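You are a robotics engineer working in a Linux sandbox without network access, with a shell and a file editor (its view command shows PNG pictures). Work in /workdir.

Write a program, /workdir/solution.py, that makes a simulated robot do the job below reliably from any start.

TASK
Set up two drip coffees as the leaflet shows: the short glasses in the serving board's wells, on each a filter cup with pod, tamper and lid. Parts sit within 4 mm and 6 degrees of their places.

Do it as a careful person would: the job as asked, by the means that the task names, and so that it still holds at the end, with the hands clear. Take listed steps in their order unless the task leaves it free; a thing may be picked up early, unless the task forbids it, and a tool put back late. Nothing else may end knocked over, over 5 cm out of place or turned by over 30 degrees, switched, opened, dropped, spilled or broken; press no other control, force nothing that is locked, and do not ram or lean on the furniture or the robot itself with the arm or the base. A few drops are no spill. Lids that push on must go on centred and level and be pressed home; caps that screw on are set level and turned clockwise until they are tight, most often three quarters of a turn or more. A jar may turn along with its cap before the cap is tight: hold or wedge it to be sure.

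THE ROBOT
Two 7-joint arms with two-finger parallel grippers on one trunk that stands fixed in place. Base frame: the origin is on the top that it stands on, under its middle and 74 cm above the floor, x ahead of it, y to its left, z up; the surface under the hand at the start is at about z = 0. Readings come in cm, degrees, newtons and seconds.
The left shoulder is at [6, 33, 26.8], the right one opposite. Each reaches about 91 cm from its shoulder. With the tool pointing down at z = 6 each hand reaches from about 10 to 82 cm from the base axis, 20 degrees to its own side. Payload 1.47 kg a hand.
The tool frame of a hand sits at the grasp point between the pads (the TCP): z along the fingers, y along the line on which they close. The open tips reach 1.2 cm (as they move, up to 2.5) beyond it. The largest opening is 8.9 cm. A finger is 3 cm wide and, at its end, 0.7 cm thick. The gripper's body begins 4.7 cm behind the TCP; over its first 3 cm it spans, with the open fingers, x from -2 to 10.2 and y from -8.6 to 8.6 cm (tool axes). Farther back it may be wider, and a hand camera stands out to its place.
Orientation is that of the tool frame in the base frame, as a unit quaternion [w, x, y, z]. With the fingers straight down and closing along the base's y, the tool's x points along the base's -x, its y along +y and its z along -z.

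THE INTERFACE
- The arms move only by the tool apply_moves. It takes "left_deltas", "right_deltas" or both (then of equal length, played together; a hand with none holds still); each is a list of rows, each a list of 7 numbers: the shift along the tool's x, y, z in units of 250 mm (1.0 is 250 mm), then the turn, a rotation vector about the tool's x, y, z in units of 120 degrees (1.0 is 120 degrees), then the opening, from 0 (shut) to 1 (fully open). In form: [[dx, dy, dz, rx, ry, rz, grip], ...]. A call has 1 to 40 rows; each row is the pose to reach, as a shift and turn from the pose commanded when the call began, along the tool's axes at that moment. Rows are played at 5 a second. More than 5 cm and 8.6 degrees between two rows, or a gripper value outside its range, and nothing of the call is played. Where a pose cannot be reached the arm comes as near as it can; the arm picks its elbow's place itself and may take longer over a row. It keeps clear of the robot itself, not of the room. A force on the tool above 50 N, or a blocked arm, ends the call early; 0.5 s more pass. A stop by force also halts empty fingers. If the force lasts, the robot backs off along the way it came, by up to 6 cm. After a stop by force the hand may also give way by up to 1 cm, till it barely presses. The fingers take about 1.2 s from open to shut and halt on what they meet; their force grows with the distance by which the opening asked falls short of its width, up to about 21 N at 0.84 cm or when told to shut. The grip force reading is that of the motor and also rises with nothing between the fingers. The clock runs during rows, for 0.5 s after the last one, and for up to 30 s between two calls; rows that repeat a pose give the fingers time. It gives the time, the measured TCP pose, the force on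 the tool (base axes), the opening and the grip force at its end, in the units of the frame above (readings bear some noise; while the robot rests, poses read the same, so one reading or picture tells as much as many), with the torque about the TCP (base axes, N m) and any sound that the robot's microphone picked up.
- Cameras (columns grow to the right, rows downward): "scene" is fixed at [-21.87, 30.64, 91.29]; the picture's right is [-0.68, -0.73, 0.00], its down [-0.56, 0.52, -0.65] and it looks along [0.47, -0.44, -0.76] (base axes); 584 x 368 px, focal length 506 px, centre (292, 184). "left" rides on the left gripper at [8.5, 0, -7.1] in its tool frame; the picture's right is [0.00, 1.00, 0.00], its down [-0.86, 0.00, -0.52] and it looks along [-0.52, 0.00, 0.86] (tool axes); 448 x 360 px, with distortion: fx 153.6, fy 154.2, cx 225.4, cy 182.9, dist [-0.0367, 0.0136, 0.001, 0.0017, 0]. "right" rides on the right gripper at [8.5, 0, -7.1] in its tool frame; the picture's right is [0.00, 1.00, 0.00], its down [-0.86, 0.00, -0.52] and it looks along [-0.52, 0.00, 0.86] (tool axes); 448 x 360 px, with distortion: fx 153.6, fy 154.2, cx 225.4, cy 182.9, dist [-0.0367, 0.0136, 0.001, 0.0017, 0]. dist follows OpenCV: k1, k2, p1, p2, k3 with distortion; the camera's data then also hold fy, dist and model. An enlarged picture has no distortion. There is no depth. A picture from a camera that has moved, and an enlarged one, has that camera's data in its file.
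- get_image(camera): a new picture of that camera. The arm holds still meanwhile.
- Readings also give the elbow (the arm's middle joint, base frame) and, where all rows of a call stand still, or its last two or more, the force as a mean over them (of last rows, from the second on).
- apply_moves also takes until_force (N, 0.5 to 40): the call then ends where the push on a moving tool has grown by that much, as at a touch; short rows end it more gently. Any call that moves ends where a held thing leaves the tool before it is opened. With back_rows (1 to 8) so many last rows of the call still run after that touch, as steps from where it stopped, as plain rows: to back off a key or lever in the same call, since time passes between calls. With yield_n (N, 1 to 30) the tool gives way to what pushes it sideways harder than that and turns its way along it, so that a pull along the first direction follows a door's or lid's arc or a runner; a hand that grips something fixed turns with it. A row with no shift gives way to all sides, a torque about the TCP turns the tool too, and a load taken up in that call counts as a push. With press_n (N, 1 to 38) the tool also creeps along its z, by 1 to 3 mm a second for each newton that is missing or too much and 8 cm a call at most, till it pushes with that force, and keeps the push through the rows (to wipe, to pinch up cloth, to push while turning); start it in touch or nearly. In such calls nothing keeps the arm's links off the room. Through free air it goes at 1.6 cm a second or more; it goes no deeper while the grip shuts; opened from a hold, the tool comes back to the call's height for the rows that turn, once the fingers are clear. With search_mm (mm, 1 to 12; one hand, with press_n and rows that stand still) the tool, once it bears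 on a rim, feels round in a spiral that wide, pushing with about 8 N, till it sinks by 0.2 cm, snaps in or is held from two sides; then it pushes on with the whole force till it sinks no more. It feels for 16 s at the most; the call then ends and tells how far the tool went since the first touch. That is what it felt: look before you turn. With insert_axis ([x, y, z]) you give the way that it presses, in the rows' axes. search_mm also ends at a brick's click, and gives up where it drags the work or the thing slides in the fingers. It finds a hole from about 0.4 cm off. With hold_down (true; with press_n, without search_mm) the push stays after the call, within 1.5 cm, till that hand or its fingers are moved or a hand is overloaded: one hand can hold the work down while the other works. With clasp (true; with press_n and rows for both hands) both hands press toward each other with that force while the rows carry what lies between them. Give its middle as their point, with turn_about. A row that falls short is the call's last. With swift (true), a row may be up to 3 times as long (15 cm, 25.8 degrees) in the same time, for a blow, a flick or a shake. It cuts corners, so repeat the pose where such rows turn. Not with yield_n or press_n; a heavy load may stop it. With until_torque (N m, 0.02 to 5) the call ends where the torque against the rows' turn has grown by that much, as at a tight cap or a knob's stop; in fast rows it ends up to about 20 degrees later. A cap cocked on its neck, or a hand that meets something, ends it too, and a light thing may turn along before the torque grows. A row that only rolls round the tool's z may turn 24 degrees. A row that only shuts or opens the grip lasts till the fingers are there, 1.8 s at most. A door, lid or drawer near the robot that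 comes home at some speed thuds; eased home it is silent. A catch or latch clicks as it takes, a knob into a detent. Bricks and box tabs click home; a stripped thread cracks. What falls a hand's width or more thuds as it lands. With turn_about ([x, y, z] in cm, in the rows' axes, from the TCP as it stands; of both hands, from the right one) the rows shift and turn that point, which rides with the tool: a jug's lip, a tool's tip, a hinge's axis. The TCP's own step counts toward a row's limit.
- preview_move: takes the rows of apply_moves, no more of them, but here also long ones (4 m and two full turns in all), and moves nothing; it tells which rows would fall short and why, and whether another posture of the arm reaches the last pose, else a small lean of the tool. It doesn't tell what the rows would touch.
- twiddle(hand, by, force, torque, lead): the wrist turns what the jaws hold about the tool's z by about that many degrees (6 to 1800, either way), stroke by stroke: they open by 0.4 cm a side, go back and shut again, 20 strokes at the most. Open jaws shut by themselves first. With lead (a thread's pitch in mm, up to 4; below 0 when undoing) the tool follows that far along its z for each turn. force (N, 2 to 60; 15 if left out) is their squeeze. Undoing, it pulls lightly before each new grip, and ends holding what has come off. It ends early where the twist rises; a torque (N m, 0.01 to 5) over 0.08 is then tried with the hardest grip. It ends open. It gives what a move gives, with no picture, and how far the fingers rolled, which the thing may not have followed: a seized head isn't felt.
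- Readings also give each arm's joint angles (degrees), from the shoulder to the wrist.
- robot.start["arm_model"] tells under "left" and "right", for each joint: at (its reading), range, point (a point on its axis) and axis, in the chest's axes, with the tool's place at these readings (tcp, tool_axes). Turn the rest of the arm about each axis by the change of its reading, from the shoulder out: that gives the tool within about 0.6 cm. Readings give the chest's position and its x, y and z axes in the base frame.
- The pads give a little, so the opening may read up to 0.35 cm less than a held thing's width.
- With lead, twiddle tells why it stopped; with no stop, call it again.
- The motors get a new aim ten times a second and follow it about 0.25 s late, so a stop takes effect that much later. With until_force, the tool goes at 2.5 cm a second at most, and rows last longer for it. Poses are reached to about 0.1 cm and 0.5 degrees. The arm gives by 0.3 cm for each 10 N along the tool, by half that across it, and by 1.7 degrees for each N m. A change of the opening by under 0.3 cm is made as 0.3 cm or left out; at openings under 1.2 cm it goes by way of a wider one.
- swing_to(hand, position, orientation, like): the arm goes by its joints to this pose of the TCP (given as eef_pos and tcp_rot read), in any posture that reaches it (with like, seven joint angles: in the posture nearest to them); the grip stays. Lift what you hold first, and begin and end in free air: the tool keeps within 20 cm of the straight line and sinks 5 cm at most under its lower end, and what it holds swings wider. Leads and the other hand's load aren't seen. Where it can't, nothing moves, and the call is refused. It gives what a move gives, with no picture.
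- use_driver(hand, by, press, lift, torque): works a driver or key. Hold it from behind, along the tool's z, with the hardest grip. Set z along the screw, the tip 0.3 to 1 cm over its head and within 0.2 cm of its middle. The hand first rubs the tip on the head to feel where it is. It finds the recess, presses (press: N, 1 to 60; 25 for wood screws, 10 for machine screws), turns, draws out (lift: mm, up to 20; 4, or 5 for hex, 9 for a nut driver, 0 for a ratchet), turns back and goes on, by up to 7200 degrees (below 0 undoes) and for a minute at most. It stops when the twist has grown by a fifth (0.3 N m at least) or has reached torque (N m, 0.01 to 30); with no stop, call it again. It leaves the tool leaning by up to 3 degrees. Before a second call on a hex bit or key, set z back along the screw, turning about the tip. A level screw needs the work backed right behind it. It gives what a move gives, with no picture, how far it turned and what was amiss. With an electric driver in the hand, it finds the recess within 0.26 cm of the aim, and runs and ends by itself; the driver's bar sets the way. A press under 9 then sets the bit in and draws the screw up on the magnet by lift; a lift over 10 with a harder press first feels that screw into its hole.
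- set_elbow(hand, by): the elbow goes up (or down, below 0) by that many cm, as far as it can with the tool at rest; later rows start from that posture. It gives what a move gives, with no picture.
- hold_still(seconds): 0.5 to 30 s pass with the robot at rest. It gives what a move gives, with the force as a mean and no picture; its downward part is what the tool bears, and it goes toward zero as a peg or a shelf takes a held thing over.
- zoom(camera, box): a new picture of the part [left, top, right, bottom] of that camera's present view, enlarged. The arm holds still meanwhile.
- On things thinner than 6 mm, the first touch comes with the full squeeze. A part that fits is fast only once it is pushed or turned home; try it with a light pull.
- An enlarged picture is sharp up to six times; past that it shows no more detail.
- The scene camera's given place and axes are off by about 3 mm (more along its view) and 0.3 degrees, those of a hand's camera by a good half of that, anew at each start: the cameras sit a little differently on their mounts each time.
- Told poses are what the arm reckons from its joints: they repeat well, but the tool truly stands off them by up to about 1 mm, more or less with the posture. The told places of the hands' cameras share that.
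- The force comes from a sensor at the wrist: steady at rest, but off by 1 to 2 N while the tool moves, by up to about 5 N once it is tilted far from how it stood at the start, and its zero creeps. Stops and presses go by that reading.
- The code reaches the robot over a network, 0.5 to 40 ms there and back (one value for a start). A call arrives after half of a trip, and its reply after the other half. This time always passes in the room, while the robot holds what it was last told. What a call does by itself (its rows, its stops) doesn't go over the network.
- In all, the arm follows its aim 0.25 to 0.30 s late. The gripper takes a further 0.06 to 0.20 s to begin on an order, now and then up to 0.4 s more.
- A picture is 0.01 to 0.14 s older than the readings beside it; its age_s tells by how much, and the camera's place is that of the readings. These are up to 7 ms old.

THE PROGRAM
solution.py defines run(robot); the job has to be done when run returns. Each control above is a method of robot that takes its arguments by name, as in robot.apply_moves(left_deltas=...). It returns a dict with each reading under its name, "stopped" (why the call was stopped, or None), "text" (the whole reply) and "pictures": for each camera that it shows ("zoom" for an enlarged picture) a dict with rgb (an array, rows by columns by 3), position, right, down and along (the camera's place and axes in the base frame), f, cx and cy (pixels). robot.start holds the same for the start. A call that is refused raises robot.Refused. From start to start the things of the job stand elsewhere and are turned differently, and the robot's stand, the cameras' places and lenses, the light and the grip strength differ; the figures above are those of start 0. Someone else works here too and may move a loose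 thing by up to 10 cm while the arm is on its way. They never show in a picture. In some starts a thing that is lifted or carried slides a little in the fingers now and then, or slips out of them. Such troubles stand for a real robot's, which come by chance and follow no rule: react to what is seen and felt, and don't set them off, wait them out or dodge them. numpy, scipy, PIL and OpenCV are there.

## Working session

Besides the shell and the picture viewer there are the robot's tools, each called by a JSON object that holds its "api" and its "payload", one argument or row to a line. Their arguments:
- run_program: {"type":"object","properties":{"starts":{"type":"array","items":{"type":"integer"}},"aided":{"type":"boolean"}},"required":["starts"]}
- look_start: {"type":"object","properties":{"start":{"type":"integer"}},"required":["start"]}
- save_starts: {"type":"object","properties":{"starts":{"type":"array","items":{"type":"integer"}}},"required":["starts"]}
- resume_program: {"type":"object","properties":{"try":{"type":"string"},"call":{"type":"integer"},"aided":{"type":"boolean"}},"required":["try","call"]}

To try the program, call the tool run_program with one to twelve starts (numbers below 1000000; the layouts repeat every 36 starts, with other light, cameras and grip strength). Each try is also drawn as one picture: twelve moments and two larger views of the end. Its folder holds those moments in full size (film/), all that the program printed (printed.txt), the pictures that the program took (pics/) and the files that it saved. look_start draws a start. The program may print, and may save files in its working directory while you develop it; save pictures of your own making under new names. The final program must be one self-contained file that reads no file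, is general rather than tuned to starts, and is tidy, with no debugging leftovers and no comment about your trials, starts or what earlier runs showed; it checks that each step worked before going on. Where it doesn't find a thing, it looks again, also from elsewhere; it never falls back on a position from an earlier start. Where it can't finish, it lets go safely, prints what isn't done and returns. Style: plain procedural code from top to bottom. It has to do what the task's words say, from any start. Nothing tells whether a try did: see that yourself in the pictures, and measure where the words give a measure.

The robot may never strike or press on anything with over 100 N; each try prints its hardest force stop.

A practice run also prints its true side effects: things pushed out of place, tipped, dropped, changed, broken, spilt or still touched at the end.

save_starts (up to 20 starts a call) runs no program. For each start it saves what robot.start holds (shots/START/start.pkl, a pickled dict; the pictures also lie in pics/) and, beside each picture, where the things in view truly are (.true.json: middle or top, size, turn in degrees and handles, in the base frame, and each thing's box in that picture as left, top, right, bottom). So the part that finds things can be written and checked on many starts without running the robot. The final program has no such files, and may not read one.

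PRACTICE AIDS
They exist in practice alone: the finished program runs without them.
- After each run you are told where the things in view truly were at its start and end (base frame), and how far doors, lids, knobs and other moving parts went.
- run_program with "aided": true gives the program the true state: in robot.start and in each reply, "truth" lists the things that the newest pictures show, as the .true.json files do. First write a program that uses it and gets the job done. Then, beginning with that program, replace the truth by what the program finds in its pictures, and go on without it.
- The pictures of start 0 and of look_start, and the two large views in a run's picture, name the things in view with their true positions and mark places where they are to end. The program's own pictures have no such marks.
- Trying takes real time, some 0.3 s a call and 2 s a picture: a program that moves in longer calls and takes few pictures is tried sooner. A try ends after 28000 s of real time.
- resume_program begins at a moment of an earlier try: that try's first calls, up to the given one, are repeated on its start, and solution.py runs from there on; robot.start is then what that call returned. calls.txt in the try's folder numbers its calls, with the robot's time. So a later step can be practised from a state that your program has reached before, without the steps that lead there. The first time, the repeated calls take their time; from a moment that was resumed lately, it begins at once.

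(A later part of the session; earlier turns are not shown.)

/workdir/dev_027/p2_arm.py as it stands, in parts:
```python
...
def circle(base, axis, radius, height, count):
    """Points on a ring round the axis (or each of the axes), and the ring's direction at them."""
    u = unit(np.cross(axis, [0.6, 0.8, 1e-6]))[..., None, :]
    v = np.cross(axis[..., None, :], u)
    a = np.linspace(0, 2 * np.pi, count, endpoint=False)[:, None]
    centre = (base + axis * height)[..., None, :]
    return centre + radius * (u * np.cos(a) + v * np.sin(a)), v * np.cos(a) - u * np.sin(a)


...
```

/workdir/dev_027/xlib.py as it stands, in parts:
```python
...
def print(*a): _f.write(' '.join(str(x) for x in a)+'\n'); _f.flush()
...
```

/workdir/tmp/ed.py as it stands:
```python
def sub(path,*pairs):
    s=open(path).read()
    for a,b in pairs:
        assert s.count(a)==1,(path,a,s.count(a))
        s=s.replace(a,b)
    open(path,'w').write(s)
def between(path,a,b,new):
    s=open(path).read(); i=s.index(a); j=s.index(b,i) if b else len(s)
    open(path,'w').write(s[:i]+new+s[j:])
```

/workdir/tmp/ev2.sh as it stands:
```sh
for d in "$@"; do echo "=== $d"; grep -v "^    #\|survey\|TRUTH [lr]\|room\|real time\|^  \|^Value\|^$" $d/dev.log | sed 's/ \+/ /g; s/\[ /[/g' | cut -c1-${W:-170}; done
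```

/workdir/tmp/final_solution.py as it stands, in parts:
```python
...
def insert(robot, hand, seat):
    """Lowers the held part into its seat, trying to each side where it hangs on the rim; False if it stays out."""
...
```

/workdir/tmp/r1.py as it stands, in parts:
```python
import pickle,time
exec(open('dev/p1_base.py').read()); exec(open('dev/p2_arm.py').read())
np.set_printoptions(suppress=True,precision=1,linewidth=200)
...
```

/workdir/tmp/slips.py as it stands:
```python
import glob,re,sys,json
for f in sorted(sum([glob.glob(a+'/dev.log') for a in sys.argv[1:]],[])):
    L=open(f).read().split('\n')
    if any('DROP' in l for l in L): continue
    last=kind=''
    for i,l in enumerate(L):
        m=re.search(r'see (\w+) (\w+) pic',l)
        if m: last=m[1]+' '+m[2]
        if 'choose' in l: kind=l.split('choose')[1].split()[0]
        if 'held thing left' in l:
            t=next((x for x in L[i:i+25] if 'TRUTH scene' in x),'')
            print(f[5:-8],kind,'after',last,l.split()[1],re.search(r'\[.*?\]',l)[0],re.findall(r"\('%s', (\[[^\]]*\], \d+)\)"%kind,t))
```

```bash
cd /workdir && grep -n "survey" runs/028_start67/dev.log | cut -c1-330 | tail -8; sed -n '/DROP tamper/,$p' runs/028_start67/dev.log | cut -c1-200 | head -40
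```

```text
316:[ 418.0] survey [('tamper', [91.2, 17.2], 1.02), ('lid', [63.1, -0.3], 1.06), ('lid', [49.2, 27.7], 1.09), ('tamper', [25.8, -5.7], 0.8)]
317:[ 418.0] survey [('tamper', [91.2, 17.2], 1.02), ('lid', [63.1, -0.3], 1.06), ('lid', [49.2, 27.7], 1.09), ('tamper', [25.8, -5.7], 0.8)]
326:[ 433.9] survey [('tamper', [91.2, 17.2], 1.02), ('lid', [63.1, -0.3], 1.06), ('lid', [49.2, 27.7], 1.09), ('tamper', [25.7, -5.6], 0.81)]
327:[ 433.9] survey [('tamper', [91.2, 17.2], 1.02), ('lid', [63.1, -0.3], 1.06), ('lid', [49.2, 27.7], 1.09), ('tamper', [25.7, -5.6], 0.81)]
328:[ 433.9] survey [('tamper', [91.2, 17.2], 1.02), ('lid', [63.1, -0.3], 1.06), ('lid', [49.2, 27.7], 1.09), ('tamper', [25.7, -5.6], 0.81)]
337:[ 450.3] survey [('tamper', [91.2, 17.2], 1.02), ('lid', [63.1, -0.3], 1.06), ('lid', [49.2, 27.7], 1.09), ('tamper', [25.8, -5.7], 0.79)]
338:[ 450.3] survey [('tamper', [91.2, 17.2], 1.02), ('lid', [63.1, -0.3], 1.06), ('lid', [49.2, 27.7], 1.09), ('tamper', [25.8, -5.7], 0.79)]
339:[ 450.3] survey [('tamper', [91.2, 17.2], 1.02), ('lid', [63.1, -0.3], 1.06), ('lid', [49.2, 27.7], 1.09), ('tamper', [25.8, -5.7], 0.79)]
[ 259.2] DROP tamper 97.54 [29.08  0.18 17.72]
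    #208 apply r [28.11, -5.15, 10.29] q[49, -4, 7, 142, -10, 50, 145] F[0.6, -0.5, -0.7] op4.05 0.0N  
[ 266.3] LOST [28.12 -5.2  10.27] False
[ 266.3]    TRUTH scene [('tamper', [27.4, -5.1, 1.5], 180)]
[ 266.3]    TRUTH right [('tamper', [27.4, -5.1, 1.5], 180)]
    #216 apply r [28.12, -5.2, 10.27] q[49, -4, 7, 142, -10, 50, 145] F[0.4, -0.2, -0.6] op4.0 0.2N  
    #217 apply r [28.12, -5.2, 10.27] q[49, -4, 7, 142, -10, 50, 145] F[0.4, -0.1, -0.7] op4.0 0.0N  
    #218 swing r [21.03, 8.32, 38.07] q[66, -7, 3, 99, 0, 87, 0] F[0.0, 0.0, -0.6] op4.0 0.1N  
[ 274.8] NOROUTE left [-38. -45.  -1. 129.  -0.  96.   1.] [100. -72.   0. 150.   0.  90.   0.] [8.69 2.44]
    #219 swing l [42.08, 36.13, 36.8] q[-4, -27, -1, 121, 0, 80, 0] F[0.2, 0.2, 0.1] op6.31 0.0N  
    #220 swing l [47.48, 9.05, 32.99] q[29, -10, 1, 114, 0, 64, 0] F[0.3, -0.1, 0.3] op6.31 0.1N  
[ 281.6] survey [('tamper', [91.2, 17.2], 1.02), ('lid', [63.1, -0.3], 1.06), ('lid', [49.2, 27.7], 1.09), ('tamper', [25.8, -5.7], 0.8)]
[ 281.6] survey [('tamper', [91.2, 17.2], 1.02), ('lid', [63.1, -0.3], 1.06), ('lid', [49.2, 27.7], 1.09), ('tamper', [25.8, -5.7], 0.8)]
[ 281.6] survey [('tamper', [91.2, 17.2], 1.02), ('lid', [63.1, -0.3], 1.06), ('lid', [49.2, 27.7], 1.09), ('tamper', [25.8, -5.7], 0.8)]
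[ 281.6] choose tamper 4.23 right [25.83 -5.7   0.  ] -12 [ 55.  -6.   4. 145.  -9.  51. 147.]
    #223 swing l [42.03, 36.0, 36.75] q[-5, -27, 0, 121, 0, 80, 0] F[0.2, 0.0, 0.1] op6.31 0.0N  
    #224 swing l [24.39, 48.34, 38.0] q[-39, -45, -1, 129, 0, 96, 1] F[0.0, 0.1, -0.1] op6.31 0.1N  
    #225 swing r [25.79, -5.37, 10.17] q[50, -6, 9, 145, -9, 50, 147] F[0.2, -0.2, -1.0] op4.05 0.1N  
    #227 swing r [20.98, 8.35, 38.01] q[67, -7, 3, 100, 0, 87, 0] F[0.1, 0.3, -0.8] op4.05 0.0N  
[ 294.4] NOROUTE left [-39. -45.  -1. 129.  -0.  96.   1.] [100. -72.   0. 150.   0.  90.   0.] [8.6  2.36]
    #228 swing l [42.11, 35.96, 36.78] q[-4, -27, 0, 121, 0, 80, 0] F[0.1, 0.0, -0.2] op6.31 0.0N  
    #229 swing l [47.57, 8.79, 32.98] q[29, -9, 1, 114, 0, 64, 0] F[0.4, 0.2, 0.6] op6.31 0.0N  
[ 300.1] survey [('tamper', [91.2, 17.2], 1.02), ('lid', [63.1, -0.3], 1.06), ('lid', [49.2, 27.7], 1.09), ('tamper', [25.8, -5.6], 0.81)]
[ 300.1] survey [('tamper', [91.2, 17.2], 1.02), ('lid', [63.1, -0.3], 1.06), ('lid', [49.2, 27.7], 1.09), ('tamper', [25.8, -5.6], 0.81)]
[ 300.1] survey [('tamper', [91.2, 17.2], 1.02), ('lid', [63.1, -0.3], 1.06), ('lid', [49.2, 27.7], 1.09), ('tamper', [25.8, -5.6], 0.81)]
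[ 300.1] choose tamper 3.33 right [25.76 -5.62  0.  ] 12 [ 54.  -4.   1. 142.  -1.  53.  -4.]
    #232 swing l [42.18, 36.05, 36.8] q[-5, -27, 0, 121, 0, 80, 0] F[0.2, -0.2, -0.1] op6.27 0.0N  
    #233 swing l [24.39, 48.38, 38.0] q[-39, -45, -1, 129, 0, 96, 1] F[-0.1, 0.0, 0.0] op6.27 0.0N  
    #234 swing r [26.0, -5.36, 10.17] q[57, -4, -2, 142, -1, 54, -4] F[-0.2, 0.3, -0.9] op4.05 0.0N  
    #236 swing r [21.13, 8.26, 37.91] q[61, -7, 8, 100, 1, 87, -1] F[0.1, -0.1, -0.4] op4.0 0.0N  
[ 309.1] NOROUTE left [-39. -45.  -1. 128.  -0.  96.   1.] [100. -72.   0. 150.   0.  90.   0.] [8.68 2.49]
    #237 swing l [42.13, 35.94, 36.77] q[-4, -27, 0, 121, 0, 80, 0] F[0.2, 0.2, 0.0] op6.31 0.0N  
    #238 swing l [47.55, 9.17, 33.01] q[29, -10, 1, 114, 0, 64, 0] F[0.2, -0.1, 0.2] op6.31 0.0N  
[ 315.5] survey [('tamper', [91.2, 17.2], 1.02), ('lid', [63.1, -0.3], 1.06), ('lid', [49.2, 27.6], 1.09), ('tamper', [25.7, -5.6], 0.8)]
[ 315.5] survey [('tamper', [91.2, 17.2], 1.02), ('lid', [63.1, -0.3], 1.06), ('lid', [49.2, 27.6], 1.09), ('tamper', [25.7, -5.6], 0.8)]
[ 315.5] survey [('tamper', [91.2, 17.2], 1.02), ('lid', [63.1, -0.3], 1.06), ('lid', [49.2, 27.6], 1.09), ('tamper', [25.7, -5.6], 0.8)]
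[ 315.5] choose tamper 4.26 right [25.7  -5.64  0.  ] 12 [ 55.  -6.   4. 145.  -9.  51. -32.]
    #241 swing l [41.99, 36.37, 36.8] q[-5, -27, 0, 121, 0, 80, 0] F[0.3, -0.1, 0.3] op6.31 0.1N  
    #242 swing l [24.36, 48.58, 38.05] q[-39, -44, -1, 128, -1, 96, 0] F[0.1, 0.0, 0.3] op6.31 0.0N  
    #243 swing r [25.63, -5.25, 10.13] q[55, -6, 4, 145, -9, 51, -32] F[0.4, -0.1, -0.8] op4.05 0.1N  
```

```bash
cd /workdir && for s in 68 69; do W=170 bash tmp/ev2.sh runs/028_start$s | sed -n '/DROP tamper/,$p' | head -45; done
```

```text
[245.3] DROP tamper -93.61 [29.76 -50.99 16.75]
[252.2] LOST [30.5 -53.36 10.26] False
[252.2] TRUTH scene [('tamper', [27.3, -48.3, 1.3], 125)]
[316.7] ODD [28. -48. 2.] 0.61
[334.1] FALLEN tamper 3 0.43 [26.7 -47.8 0.1 323.9] 0.41 [26.2 -48.2 124.5 214.4] 0.40 [26.6 -47.5 16.9 118.9] 0.40 [25.9 -47.3 123.2 146.3]
[334.1] choose tamper 0.06 right [26.7 -47.81 0. ] 0 [-36. -33. -0. 169. 0. 44. 2.]
[340.6] see tamper pick pic 115 moved [0.2 0.51 0. ] lean 0.60 match 0.22 err [-0.41, 1.0, 0.16]t125
[397.1] ODD [28. -48. 2.] 0.66
[413.4] FALLEN tamper 3 0.43 [26.2 -48.2 124.2 214.2] 0.40 [26.6 -47.4 14.9 117.1] 0.39 [25.9 -47.3 123.2 145.6] 0.39 [27.6 -48.2 122.9 331. ]
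[413.4] choose tamper 0.18 left [15.44 -3.31 0. ] 0 [75. -6. 0. 147. -0. 39. 23.]
[424.6] see tamper pick pic 164 moved [0.03 -0.01 0.06] lean 0.29 match 0.67 err [-0.03, -0.04, 0.01]t0
[429.8] see tamper check_grip pic 165 moved [-0.05 -0.02 0.05] lean 0.31 match 0.67 err [-0.03, -0.07, 0.07]t0
[429.8] grip [-0.01 0.05 4.15] tilt 0.00
[431.5] see cup set_in pic 166 moved [-0.03 0.08 0.07] lean 0.04 match 0.76 err [-0.01, -0.04, 0.07]t0
[434.0] see tamper check_grip pic 167 moved [0. 0.03 -0.04] lean 0.51 match 0.61 err [0.01, -0.01, 0.03]t0
[434.0] grip [-0.04 0.03 4.19] tilt 0.00
[443.6] lowered, short by -0.07 off [0.03 -0.09]
[447.9] see tamper look_into_stack pic 168 moved [0.1 -0.07 0.1 ] lean 0.77 match 0.75 err [-0.11, -0.01, 0.12]t0
[447.9] PLACED tamper rel [0.11 -0.06 0. ] abs [0.08 -0.08] lean 0.77
[447.9] choose tamper 72.15 right [27.23 -47.5 2.15] 125 [-35. -28. -0. 166. 0. 45. -72.]
[457.4] see tamper pick pic 169 moved [-0.3 -0.02 -0.19] lean 123.87 match 0.18 err [-1.36, 0.09, -0.14]t125
[518.0] ODD [28. -48. 2.] 0.66
[535.4] FALLEN tamper 3 0.42 [26.8 -47.7 0.6 -5.5] 0.42 [26.2 -48.2 124.6 215.2] 0.41 [25.9 -47.3 123.2 145.4] 0.40 [27.6 -48.2 123. 331.1]
[535.4] choose tamper 0.22 right [26.75 -47.69 0.02] 0 [-35. -32. 0. 169. -0. 44. -27.]
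[542.4] see tamper pick pic 218 moved [-0.01 0.4 -0.04] lean 1.18 match 0.22 err [-0.6, 1.01, 0.13]t125
[599.7] ODD [28. -48. 2.] 0.68
[616.4] FALLEN tamper 3 0.42 [26.8 -47.7 1.6 386.9] 0.41 [25.9 -47.3 123.1 144.9] 0.41 [26.5 -47.5 13.6 117.1] 0.40 [26.2 -48.3 124. 216.3]
[616.4] choose tamper 0.93 right [26.78 -47.69 0.06] 0 [-35. -32. 1. 168. -1. 45. 34.]
[623.2] see tamper pick pic 266 moved [-0.06 0.39 0.17] lean 2.70 match 0.24 err [-0.55, 1.07, 0.38]t125
[682.7] ODD [28. -48. 2.] 0.66
[699.0] FALLEN tamper 3 0.44 [26.5 -48. -1.5 0.9] 0.43 [25.9 -47.3 123.2 144.7] 0.41 [26.2 -48.3 124.8 215.9] 0.39 [26.5 -47.3 27.1 139.5]
[699.0] choose tamper 1.45 right [26.53 -48. 0.05] 0 [-36. -34. -1. 170. 1. 43. 60.]
[706.2] see tamper pick pic 314 moved [0.49 0.47 0.18] lean 0.80 match 0.18 err [-0.3, 0.77, 0.38]t125
[766.0] ODD [27. -49. 2.] 0.65
[782.8] FALLEN tamper 3 0.46 [26.9 -47.6 0.8 27.8] 0.42 [27.6 -48.2 121.7 332.4] 0.40 [26. -47.2 123.1 142.2] 0.40 [26.5 -47.5 13.8 128.8]
[782.8] choose tamper 0.80 right [26.86 -47.59 0.03] 0 [-35. -32. 0. 169. -1. 44. 86.]
[790.5] see tamper pick pic 362 moved [0.14 0.12 0.03] lean 1.08 match 0.16 err [-0.29, 0.81, 0.21]t125
[849.2] ODD [27. -49. 2.] 0.64
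[865.7] FALLEN tamper 3 0.45 [26.8 -47.6 -0. -1. ] 0.41 [27.6 -48.2 122.9 329.1] 0.41 [26. -47.1 123.2 142.4] 0.37 [26.3 -47.4 24.9 146.5]
[865.7] choose tamper 0.81 right [26.78 -47.61 0. ] 0 [-35. -33. -0. 169. 0. 44. -103.]
[870.5] see tamper pick pic 410 moved [-0.34 -0.81 0.02] lean 0.45 match 0.17 err [-0.85, -0.11, 0.17]t125
[929.1] ODD [28. -48. 2.] 0.67
[945.4] FALLEN tamper 3 0.43 [26.7 -47.7 0.3 304.4] 0.41 [26.2 -48.2 123.6 214. ] 0.39 [26.4 -47.5 13.2 119.5] 0.38 [25.9 -47.2 122.9 145. ]
[945.4] choose tamper 0.88 right [26.72 -47.73 0.01] 0 [-35. -33. -0. 169. 0. 44. 114.]
[953.7] see tamper pick pic 458 moved [0.33 -0.54 0.26] lean 2.12 match 0.19 err [-0.22, -0.01, 0.42]t125
[311.4] DROP tamper -102.61 [20.82 -42.1 18.82]
[319.4] LOST [19.4 -44.55 10.28] False
[319.4] TRUTH scene [('tamper', [16.2, -37.1, 1.3], 125)]
[390.7] ODD [17. -37. 2.] 0.74
[400.1] FALLEN tamper 3 0.67 [16.2 -37.7 0.1 7.6] 0.47 [16.5 -38. 15.5 226.3] 0.45 [16.6 -37. 122.2 73.6] 0.42 [16.5 -37.9 14.9 311.4]
[400.1] choose tamper 24.03 right [16.21 -37.67 0. ] 24 [-24. -43. 1. 173. -0. 74. -1.]
[405.5] see tamper pick pic 126 moved [0.37 0.39 0.22] lean 0.63 match 0.29 err [0.4, -0.19, 0.37]t125
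[477.1] choose tamper 28.61 right [16.49 -37.12 0. ] 24 [-24. -43. -2. 173. 1. 74. 5.]
[550.0] choose tamper 29.39 left [16.48 -37.08 0. ] 24 [73. 69. 1. 33. 23. 83. 77.]
[625.8] choose tamper 29.71 right [16.4 -37.16 0. ] 24 [-18. -44. 3. 173. -1. 74. -8.]
[703.1] choose tamper 30.91 right [16.51 -37.19 0. ] 24 [-28. -44. -6. 174. 2. 74. 13.]
[776.6] choose tamper 34.55 left [16.42 -37.19 0. ] -35 [70. 44. 5. 82. 41. 43. -90.]
[781.4] REFUSED 740 swing_to {'hand': 'left', 'position': [17.147572093018386, -36.46274726501469, 9.871343058882701], 'orientation': [-0.2778159334694407, -0.36497167621
[781.4] SWINGFAIL left [18. -1. 12. 97. 18. 74. -30.] [70. 44. 5. 82. 41. 43. -90.] [14.08 0.34]
[781.4] REFUSED 741 swing_to {'hand': 'left', 'position': [17.147572093018386, -36.46274726501469, 9.871343058882701], 'orientation': [-0.2778159334694407, -0.36497167621
[781.4] SWINGFAIL left [18. -1. 12. 97. 18. 74. -30.] [70. 44. 5. 82. 41. 43. -90.] [14.08 0.34]
[781.4] choose tamper 35.71 right [16.42 -37.19 0. ] -46 [-36. -18. -20. 164. 10. 77. -164.]
[861.8] choose tamper 38.67 left [16.46 -37.11 0. ] -35 [71. 47. 3. 76. 41. 51. -95.]
[867.3] REFUSED 825 swing_to {'hand': 'left', 'position': [17.277634944093627, -36.48083293859203, 9.871343058882672], 'orientation': [-0.2847473816645105, -0.30656226669
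[867.3] SWINGFAIL left [17. 1. 12. 94. 18. 78. -33.] [71. 47. 3. 76. 41. 51. -95.] [13.95 0.32]
[867.3] REFUSED 826 swing_to {'hand': 'left', 'position': [17.277634944093627, -36.48083293859203, 9.871343058882672], 'orientation': [-0.2847473816645105, -0.30656226669
[867.3] SWINGFAIL left [17. 1. 12. 94. 18. 78. -33.] [71. 47. 3. 76. 41. 51. -95.] [13.95 0.32]
[867.3] choose tamper 39.95 right [16.46 -37.11 0. ] 24 [-22. -43. -0. 173. 0. 74. 1.]
[942.2] choose tamper 39.85 right [16.48 -37.19 0. ] 24 [-22. -43. -0. 173. 0. 74. 0.]
[948.6] END [('tamper', [16.2, -37.1, 1.3], 125)]
```

```bash
cd /workdir && python3 tmp/slips.py 'runs/0*' | cut -c1-170 | tail -50
```

```text
008_start0  after  swing [28.5 -6.  24. ] []
013_start19 tamper after tamper pick apply [35.67, -5.66, 8.83] ['[35.6, -5.3, 1.5], 0']
013_start19 tamper after tamper check_grip swing [81.96, -2.49, 9.42] ['[85.0, -8.1, 1.5], 0']
014_start37 cup after cup pick apply [8.25, -7.69, 12.5] ['[6.8, -7.0, 2.9], 0']
014_start42 tamper after tamper pick apply [24.52, 19.68, 9.91] ['[24.5, 20.3, 1.5], 0']
014_start46 glass after glass pick apply [38.15, 16.79, 16.65] ['[36.3, 8.4, 2.8], 86']
015_start41 lid after lid check_grip swing [41.35, -12.38, 19.34] ['[40.4, -13.7, 1.5], 0']
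018_start51 pod after pod pick apply [32.75, 19.36, 8.73] ['[32.7, 19.4, 0.8], 0']
021_start67 glass after glass pick apply [79.13, 0.6, 15.51] ['[72.7, 7.1, 2.8], 86']
021_start70 cup after cup check_grip swing [21.49, -0.49, 19.41] ['[18.6, 0.0, 2.9], 0']
022_start67 pod after pod pick apply [57.55, 31.65, 8.86] ['[57.3, 31.6, 0.8], 0']
022_start74 tamper after tamper check_grip swing [40.59, -60.47, 12.65] ['[34.7, -60.6, 1.5], 0']
022_start75 tamper after tamper pick apply [27.34, -28.69, 10.19] ['[26.8, -29.1, 1.5], 0']
022_start76 glass after glass pick apply [70.1, 41.02, 13.54] ['[70.3, 41.2, 3.9], 0']
022_start79 cup after cup pick apply [54.21, -57.51, 12.54] ['[56.7, -56.7, 2.9], 0']
023_start76 cup after cup pick apply [32.91, 38.31, 12.54] ['[33.3, 38.3, 2.9], 0']
023_start82 cup after cup pick apply [33.14, -43.14, 12.51] ['[33.4, -43.0, 2.9], 0']
023_start82 cup after cup check_grip swing [21.23, 5.9, 24.24] ['[19.2, 19.0, 3.6], 104', '[28.9, -2.7, 11.3], 0']
023_start83 glass after glass pick apply [12.07, -11.67, 16.64] ['[21.6, -8.3, 2.7], 86']
023_start87 pod after pod check_grip swing [34.08, -22.63, 18.53] ['[33.1, -10.3, 10.0], 0', '[32.2, -20.3, 0.8], 0']
023_start87 pod after pod check_grip swing [18.67, -2.81, 20.62] ['[17.8, -1.9, 0.8], 0']
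023_start88 tamper after tamper pick apply [81.21, 0.18, 9.25] ['[82.3, -0.1, 1.5], 0']
023_start92 glass after glass check_grip swing [41.17, -31.76, 20.25] ['[38.2, -32.3, 5.1], 0', '[48.2, -49.4, 2.7], 86']
026_start100 pod after pod check_grip swing [22.79, -14.34, 20.68] ['[29.7, -19.8, 10.0], 0', '[19.7, -17.1, 0.8], 0']
026_start100 tamper after tamper pick apply [17.11, -21.04, 10.13] ['[29.8, -19.9, 12.3], 0', '[18.0, -22.6, 1.5], 0']
026_start92 glass after glass pick apply [54.86, -28.66, 16.65] ['[49.8, -21.4, 2.8], 86']
026_start93 glass after glass pick apply [46.25, -39.31, 16.58] ['[40.5, -33.1, 2.8], 86']
026_start99 pod after cup set_in apply [36.12, -29.1, 20.52] []
```

```bash
cd /workdir && diff -r dev_027 dev | cut -c1-200
```

```text
Only in dev: drop3.py
diff -r dev_027/p1_base.py dev/p1_base.py
37a38,47
> # For a part that has tipped over: the lean at which it rests, the least match by which it is known, and how it is held
> # in a grip from which it cannot be stood up.
> TIPPED = {
>     "glass": dict(lean=86, match=0.25, pinch=4.4, width=5.65, gape=7.3),
>     "cup": dict(lean=104, match=0.3, pinch=4.4, width=5.8, gape=7.3),
>     "pod": dict(lean=90, match=0.38, pinch=0.8, width=4.45, gape=6.8),
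>     "tamper": dict(lean=123, match=0.38, pinch=0.2, width=4.7, gape=6.8),
>     "lid": dict(lean=138, match=0.38, pinch=0.8, width=6.1, gape=8.2),
> }
> TALL = ("glass", "cup")
diff -r dev_027/p4_see.py dev/p4_see.py
30d29
< LYING = {"glass": 86, "cup": 104}  # the lean of a tall part that lies on its side
294c293
<     points, along = np.concatenate(curves + [(flanks(0), axis[:, None].repeat(12, 1))] * (kind in LYING), 2)
---
>     points, along = np.concatenate(curves + [(flanks(0), axis[:, None].repeat(12, 1))] * (kind in TALL), 2)
327a327
>     lying = TIPPED[kind]["lean"]
332c332
<         propped = np.abs(poses[:, 2] - LYING.get(kind, 0))
---
>         propped = np.abs(poses[:, 2:3] - [0, lying, 180]).min(1)
337c337
<     leans = (0, 1), (18, 6), (36, 10), (68, 20), (LYING.get(kind, 52), 30)
---
>     leans = [(0, 1), (18, 6), (36, 10), (lying, 30)] + [(68, 20), (179, 1)] * (kind in TALL)
349c349
<     return dict(kind=kind, at=base, axis=axis, score=DOUBTFUL) if value > 0.25 else None
---
>     return dict(kind=kind, at=base, axis=axis, score=DOUBTFUL) if value > TIPPED[kind]["match"] else None
diff -r dev_027/p6_handle.py dev/p6_handle.py
17c17
<     pinch, gape = part["pinch"], part["gape"]
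---
>     height = max(part["pinch"], part["floor"] - bite * axis[2] + 1.5 * abs(axis[0]))
19,20c19
<         pinch, gape = min(pinch, 4.4), min(gape, 7.3)
<     height = max(pinch, part["floor"] - bite * axis[2] + 1.5 * abs(axis[0]))
---
>         part, height = TIPPED[kind], TIPPED[kind]["pinch"]
22c21
<     return dict(kind=kind, base=base, axis=axis, width=part["width"], gape=gape)
---
>     return dict(kind=kind, base=base, axis=axis, width=part["width"], gape=part["gape"])
28c27
<     for axis in heading(np.array([90.0, -90.0])) if kind in LYING else []:
---
>     for axis in heading(np.array([90.0, -90.0])) if kind in TALL else []:
310,311c309,310
< def set_down(robot, hand, onward=True):
<     """Sets the held part on a free spot of the table; with onward, on one from which a hand can take it to a stack.
---
> def ways_to_rest(hand, grip, spot):
>     """The poses (base, axis) in which a held part can be let go at a spot, each with the loose part that it then is.
313c312,313
<     A part that cannot be stood up from this grip is laid there, where it is easier to get at.
---
>     If it cannot be stood up from this grip, a tall part is laid on its side, and a flat one is leant on its rim, from
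>     where it settles on its underside.
314a315,326
>     kind, outward = grip["kind"], bearing(spot - ARMS[hand]["point"][0])
>     standing = dict(kind=kind, at=spot, axis=UP, score=1.5)
>     if can_stand(grip):
>         return [(spot, UP, standing)]
>     leans = [TIPPED[kind]["lean"]] if kind in TALL else [40, 52, 64]
>     poses = np.array([(*spot[:2], lean, outward + turn) for lean in leans for turn in (50, -50, 130, -130)])
>     return [(base, axis, dict(kind=kind, at=base, axis=axis, score=DOUBTFUL) if kind in TALL else standing)
>             for base, axis in zip(*settled(kind, poses))]
> 
> 
> def set_down(robot, hand, onward=True):
>     """Sets the held part on a free spot of the table; with onward, on one from which a hand can take it further."""
317c329
<     taker, next_grip = best_taker(kind)[1:] if stands else (hand, planned_grip(kind, -75))
---
>     taker, next_grip = (hand, planned_grip(kind, -75)) if kind in TALL and not stands else best_taker(kind)[1:]
325,327c337
<         outward = bearing(spot - ARMS[hand]["point"][0])
<         lying = np.array([(*spot[:2], LYING.get(kind, 0), outward + turn) for turn in (50, -50)])
<         for base, axis in [(spot, UP)] if stands else zip(*settled(kind, lying)):
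---
>         for base, axis, part in ways_to_rest(hand, grip, spot):
330,332c340,342
<                 cost += approach(taker, next_grip, base, grip, axis=axis)[0] - abs(tilt_of(next_grip)) / 12
<             ways.append((cost, q, base, axis))
<         if min(way[0] for way in ways) < 2.5 + abs(tilt_of(grip)) / 12:
---
>                 cost += approach(taker, next_grip, part["at"], grip, axis=part["axis"])[0]
>             ways.append((cost, q, base, axis, part))
>         if min(way[0] for way in ways) < 2.5 + (abs(tilt_of(grip)) + abs(tilt_of(next_grip)) * onward) / 12:
334c344
<     for cost, q, base, axis in sorted(ways, key=lambda way: way[0])[:3]:
---
>     for cost, q, base, axis, part in sorted(ways, key=lambda way: way[0])[:3]:
342c352
<             record([dict(kind=kind, at=base, axis=axis, score=1.5 if stands else DOUBTFUL)])
---
>             record([part])
```

```bash
cd /workdir && cat tmp/final.py; cat dev/wrap.py
```

```text
import glob,re
s=''.join(open(f).read() for f in sorted(glob.glob('/workdir/dev/p[0-9]_*.py')))
s=''.join(l for l in s.splitlines(True) if not re.match(r'\s*(dbg\(|SPY\.)',l))
open('/workdir/tmp/final_solution.py','w').write(s)
compile(s,'final','exec')
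for i,l in enumerate(s.splitlines(),1):
    if len(l)>120: print(i,len(l),l)
print(len(s.splitlines()),'lines')


# ================= DEV ONLY =================
import json as _json, time as _time, traceback as _tb
_log = open('dev.log', 'w')
_pics = []
def dbg(*a):
    _log.write(f"[{READINGS.get('clock',0):6.1f}] " + ' '.join(np.array2string(x, precision=2, suppress_small=True) if isinstance(x, np.ndarray) else (f'{x:.2f}' if isinstance(x, float) else str(x)) for x in a) + '\n'); _log.flush()
_KIND={'short glass':'glass','filter cup':'cup','coffee pod':'pod','coffee tamper':'tamper','filter lid':'lid'}
def terr(kind, at, axis=UP):
    c = []
    for t in SPY.truth or []:
        if _KIND.get(t['name']) == kind:
            c.append((at + axis * PARTS[kind]['height'] / 2 - t['centre'], t['tilt']))
        if kind == 'well' and t['name'] == 'serving board':
            c += [(at - np.array(t['centre']) - UP * 1.2 - s * WELL_OFFSET * heading(t['yaw']), 0) for s in (-1, 1)]
    if not c: return None
    d, tilt = min(c, key=lambda x: np.linalg.norm(x[0]))
    return f"{d.round(2).tolist()}t{tilt}"
class _Spy:
    def dump(s, robot, hand):
        if not s.truth: return
        robot.hold_still(seconds=1.5)
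        for cam in ('scene', hand):
            t = robot.get_image(camera=cam).get('truth') or []
            dbg('   TRUTH', cam, [(_KIND[x['name']], x['centre'], x['tilt']) for x in t if x['name'] in _KIND and (x['tilt'] > 2 or np.linalg.norm(np.array(x['centre'][:2]) - WORLD['lost'][:2]) < 14)])
    def judge(s, robot):
        if not s.truth: return
        T = {}
        for cam in ('scene', 'left', 'right'):
            for x in robot.get_image(camera=cam).get('truth') or []: T[x['name'], tuple(x['centre'])] = x
        dbg('END', [(_KIND.get(x['name'], x['name'][-5:]), x['centre'], x['tilt']) for x in T.values() if x['tilt'] > 1])
    def keep(s, pictures, kind):
        import pickle
        W = dict(WORLD, loose=[dict(p, up=p['axis'] is UP) for p in WORLD['loose']])
        pickle.dump(dict(WORLD=W, kind=kind, first=s.pic - len(pictures) + 1, last=s.pic, feet={h: ARMS[h]['point'] for h in HANDS}), open(f'keep{s.pic:03d}.pkl', 'wb'))
    def mark(s, kind, base, axis, found, direction, match):
        import sys
        dbg('  see', kind, sys._getframe(2).f_code.co_name, 'pic', s.pic, 'moved', found - base, 'lean', float(lean_of(direction)), 'match', float(match), 'err', terr(kind, found, direction))
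        _pics[-1]['fit'] = dict(kind=kind, base=base.tolist(), axis=axis.tolist(), found=found.tolist(), direction=direction.tolist(), match=float(match))
    def __init__(s, r): s.r = r; s.start = r.start; s.Refused = r.Refused; s.n = 0; s.pic = 0; s.truth = r.start.get('truth')
    def __getattr__(s, name):
        def call(**k):
            s.n += 1
            try: out = getattr(s.r, name)(**k)
            except s.r.Refused as e:
                dbg('REFUSED', s.n, name, str(k)[:200], e); raise
            if name == 'zoom':
                s.pic += 1
                import sys
                f = sys._getframe(1); names = []
                while f and len(names) < 5: names.append(f.f_code.co_name); f = f.f_back
                h = k['camera']
                _pics.append(dict(n=s.pic, call=s.n, hand=h, by=names, truth=out.get('truth'), tcp=READINGS[h+'_eef_pos'], rot=READINGS[h+'_tcp_rot'], opening=READINGS[h+'_opening'], load=(ARMS[h]['load'] or {}).get('kind')))
                if out.get('truth'): s.truth = out['truth']
            elif name in ('apply_moves', 'swing_to'):
                h = k.get('hand') or ('left' if 'left_deltas' in k else 'right')
                _log.write(f"    #{s.n} {name[:5]} {h[0]} {out[h+'_eef_pos']} q{[round(x) for x in out[h+'_joint angles']]} F{out[h+'_force']} op{out[h+'_opening']} {out[h+'_finger_force']}N {(out['stopped'] or '')[:90]} {' '.join(f'{a}={b}' for a,b in out.items() if 'sound' in a or 'heard' in a or 'short' in a)}\n"); _log.flush()
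            return out
        return call
_run = run
def run(robot):
    global SPY
    SPY = _Spy(robot); t = _time.time()
    try: _run(SPY)
    except Exception: dbg('EXC', _tb.format_exc()); print(_tb.format_exc()[-600:])
    finally:
        dbg('real time', _time.time() - t, 'cpu', _time.process_time())
        import pickle; pickle.dump({k: WORLD.get(k) for k in ('wall', 'table', 'leaflet', 'board')}, open('world.pkl', 'wb'))
        _json.dump(_pics, open('pics.json', 'w'))
```

```bash
cd /workdir && cp -r dev dev_028 && cp dev_027/p*.py dev/ && python3 tmp/final.py && python3 - <<'E'
import ast,re,collections
s=open('tmp/final_solution.py').read()
t=ast.parse(s)
names=[n.name for n in t.body if isinstance(n,ast.FunctionDef)]
for n in t.body:
    if isinstance(n,ast.Assign):
        for x in ast.walk(n.targets[0]):
            if isinstance(x,ast.Name): names.append(x.id)
for n in names:
    if len(re.findall(r'\b'+n+r'\b',s))<2: print('unused global',n)
print([n for n,c in collections.Counter(names).items() if c>1])
import builtins
G=set(names)|{'cv2','np','dijkstra','cdist','Rotation'}|set(dir(builtins))
for f in t.body:
    if isinstance(f,ast.FunctionDef):
        st={x.id for x in ast.walk(f) if isinstance(x,ast.Name) and isinstance(x.ctx,ast.Store)}|{a.arg for a in ast.walk(f) if isinstance(a,ast.arg)}|{g.name for g in ast.walk(f) if isinstance(g,ast.FunctionDef) and g is not f}
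        ld={x.id for x in ast.walk(f) if isinstance(x,ast.Name) and isinstance(x.ctx,ast.Load)}
        if st-ld-{'_'}: print(f.name,'unused',st-ld-{'_'})
        if ld-st-G: print(f.name,'undefined',ld-st-G)
        if st&set(names): print(f.name,'shadows',st&set(names))
print(re.findall(r'dbg|SPY|truth|open\(',s))
E
```

```text
1431 lines
unused global run
[]
circle shadows {'centre'}
run undefined {'refusal'}
[]
```

```bash
cd /workdir && python3 - <<'E'
import sys; sys.path.insert(0,'tmp')
from ed import *
sub('dev/p2_arm.py',("    centre = (base + axis * height)[..., None, :]\n    return centre + radius","    middle = (base + axis * height)[..., None, :]\n    return middle + radius"))
E
python3 tmp/final.py && cp tmp/final_solution.py solution.py && df -h /workdir | tail -1 && du -sh runs && sed -n '/^def set_down/,/^def empty_hand/p' solution.py
```

```text
1431 lines
/dev/vda        252G  3.0G   79G   4% /
1.4G	runs
def set_down(robot, hand, onward=True):
    """Sets the held part on a free spot of the table; with onward, on one from which a hand can take it to a stack.

    A part that cannot be stood up from this grip is laid there, where it is easier to get at.
    """
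    grip, tcp = ARMS[hand]["load"], tool_pose(hand)[0]
    kind, spots, stands = grip["kind"], table_spots(), can_stand(grip)
    taker, next_grip = best_taker(kind)[1:] if stands else (hand, planned_grip(kind, -75))
    free = room_gap(spots + UP, grip) - PARTS[kind]["radius"]
    awkward = apart(spots, tcp) / 8 + 3 * np.maximum(9 - free, 0)
    for h, radius in [(hand, 46 + abs(tilt_of(grip)) / 2 * stands)] + [(taker, 46)] * onward:
        awkward += np.maximum(np.abs(apart(spots, ARMS[h]["point"][0]) - radius) - 9, 0)
    usable = np.flatnonzero((free > 2.5) & on_table(spots, 8) & (apart(spots, np.zeros(3)) > 18))
    ways = []
    for spot in spots[usable[np.argsort(awkward[usable])[:30]]]:
        outward = bearing(spot - ARMS[hand]["point"][0])
        lying = np.array([(*spot[:2], LYING.get(kind, 0), outward + turn) for turn in (50, -50)])
        for base, axis in [(spot, UP)] if stands else zip(*settled(kind, lying)):
            cost, q, _ = approach(hand, grip, base, grip, axis=axis)
            if onward and np.isfinite(cost):
                cost += approach(taker, next_grip, base, grip, axis=axis)[0] - abs(tilt_of(next_grip)) / 12
            ways.append((cost, q, base, axis))
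        if min(way[0] for way in ways) < 2.5 + abs(tilt_of(grip)) / 12:
            break
    for cost, q, base, axis in sorted(ways, key=lambda way: way[0])[:3]:
        if np.isfinite(cost) and gripping(robot, hand) and travel(robot, hand, q):
            top = tool_pose(hand)[0][2]
            move(robot, hand, *held_over(hand, base + UP * 1.5, axis), step=1.5)
            check_grip(robot, hand)
            lower(robot, hand, base, 0.9, axis)
            let_go(robot, hand, grip["gape"], top)
            record([dict(kind=kind, at=base, axis=axis, score=1.5 if stands else DOUBTFUL)])
            return True
    return False


def empty_hand(robot, hand):
```

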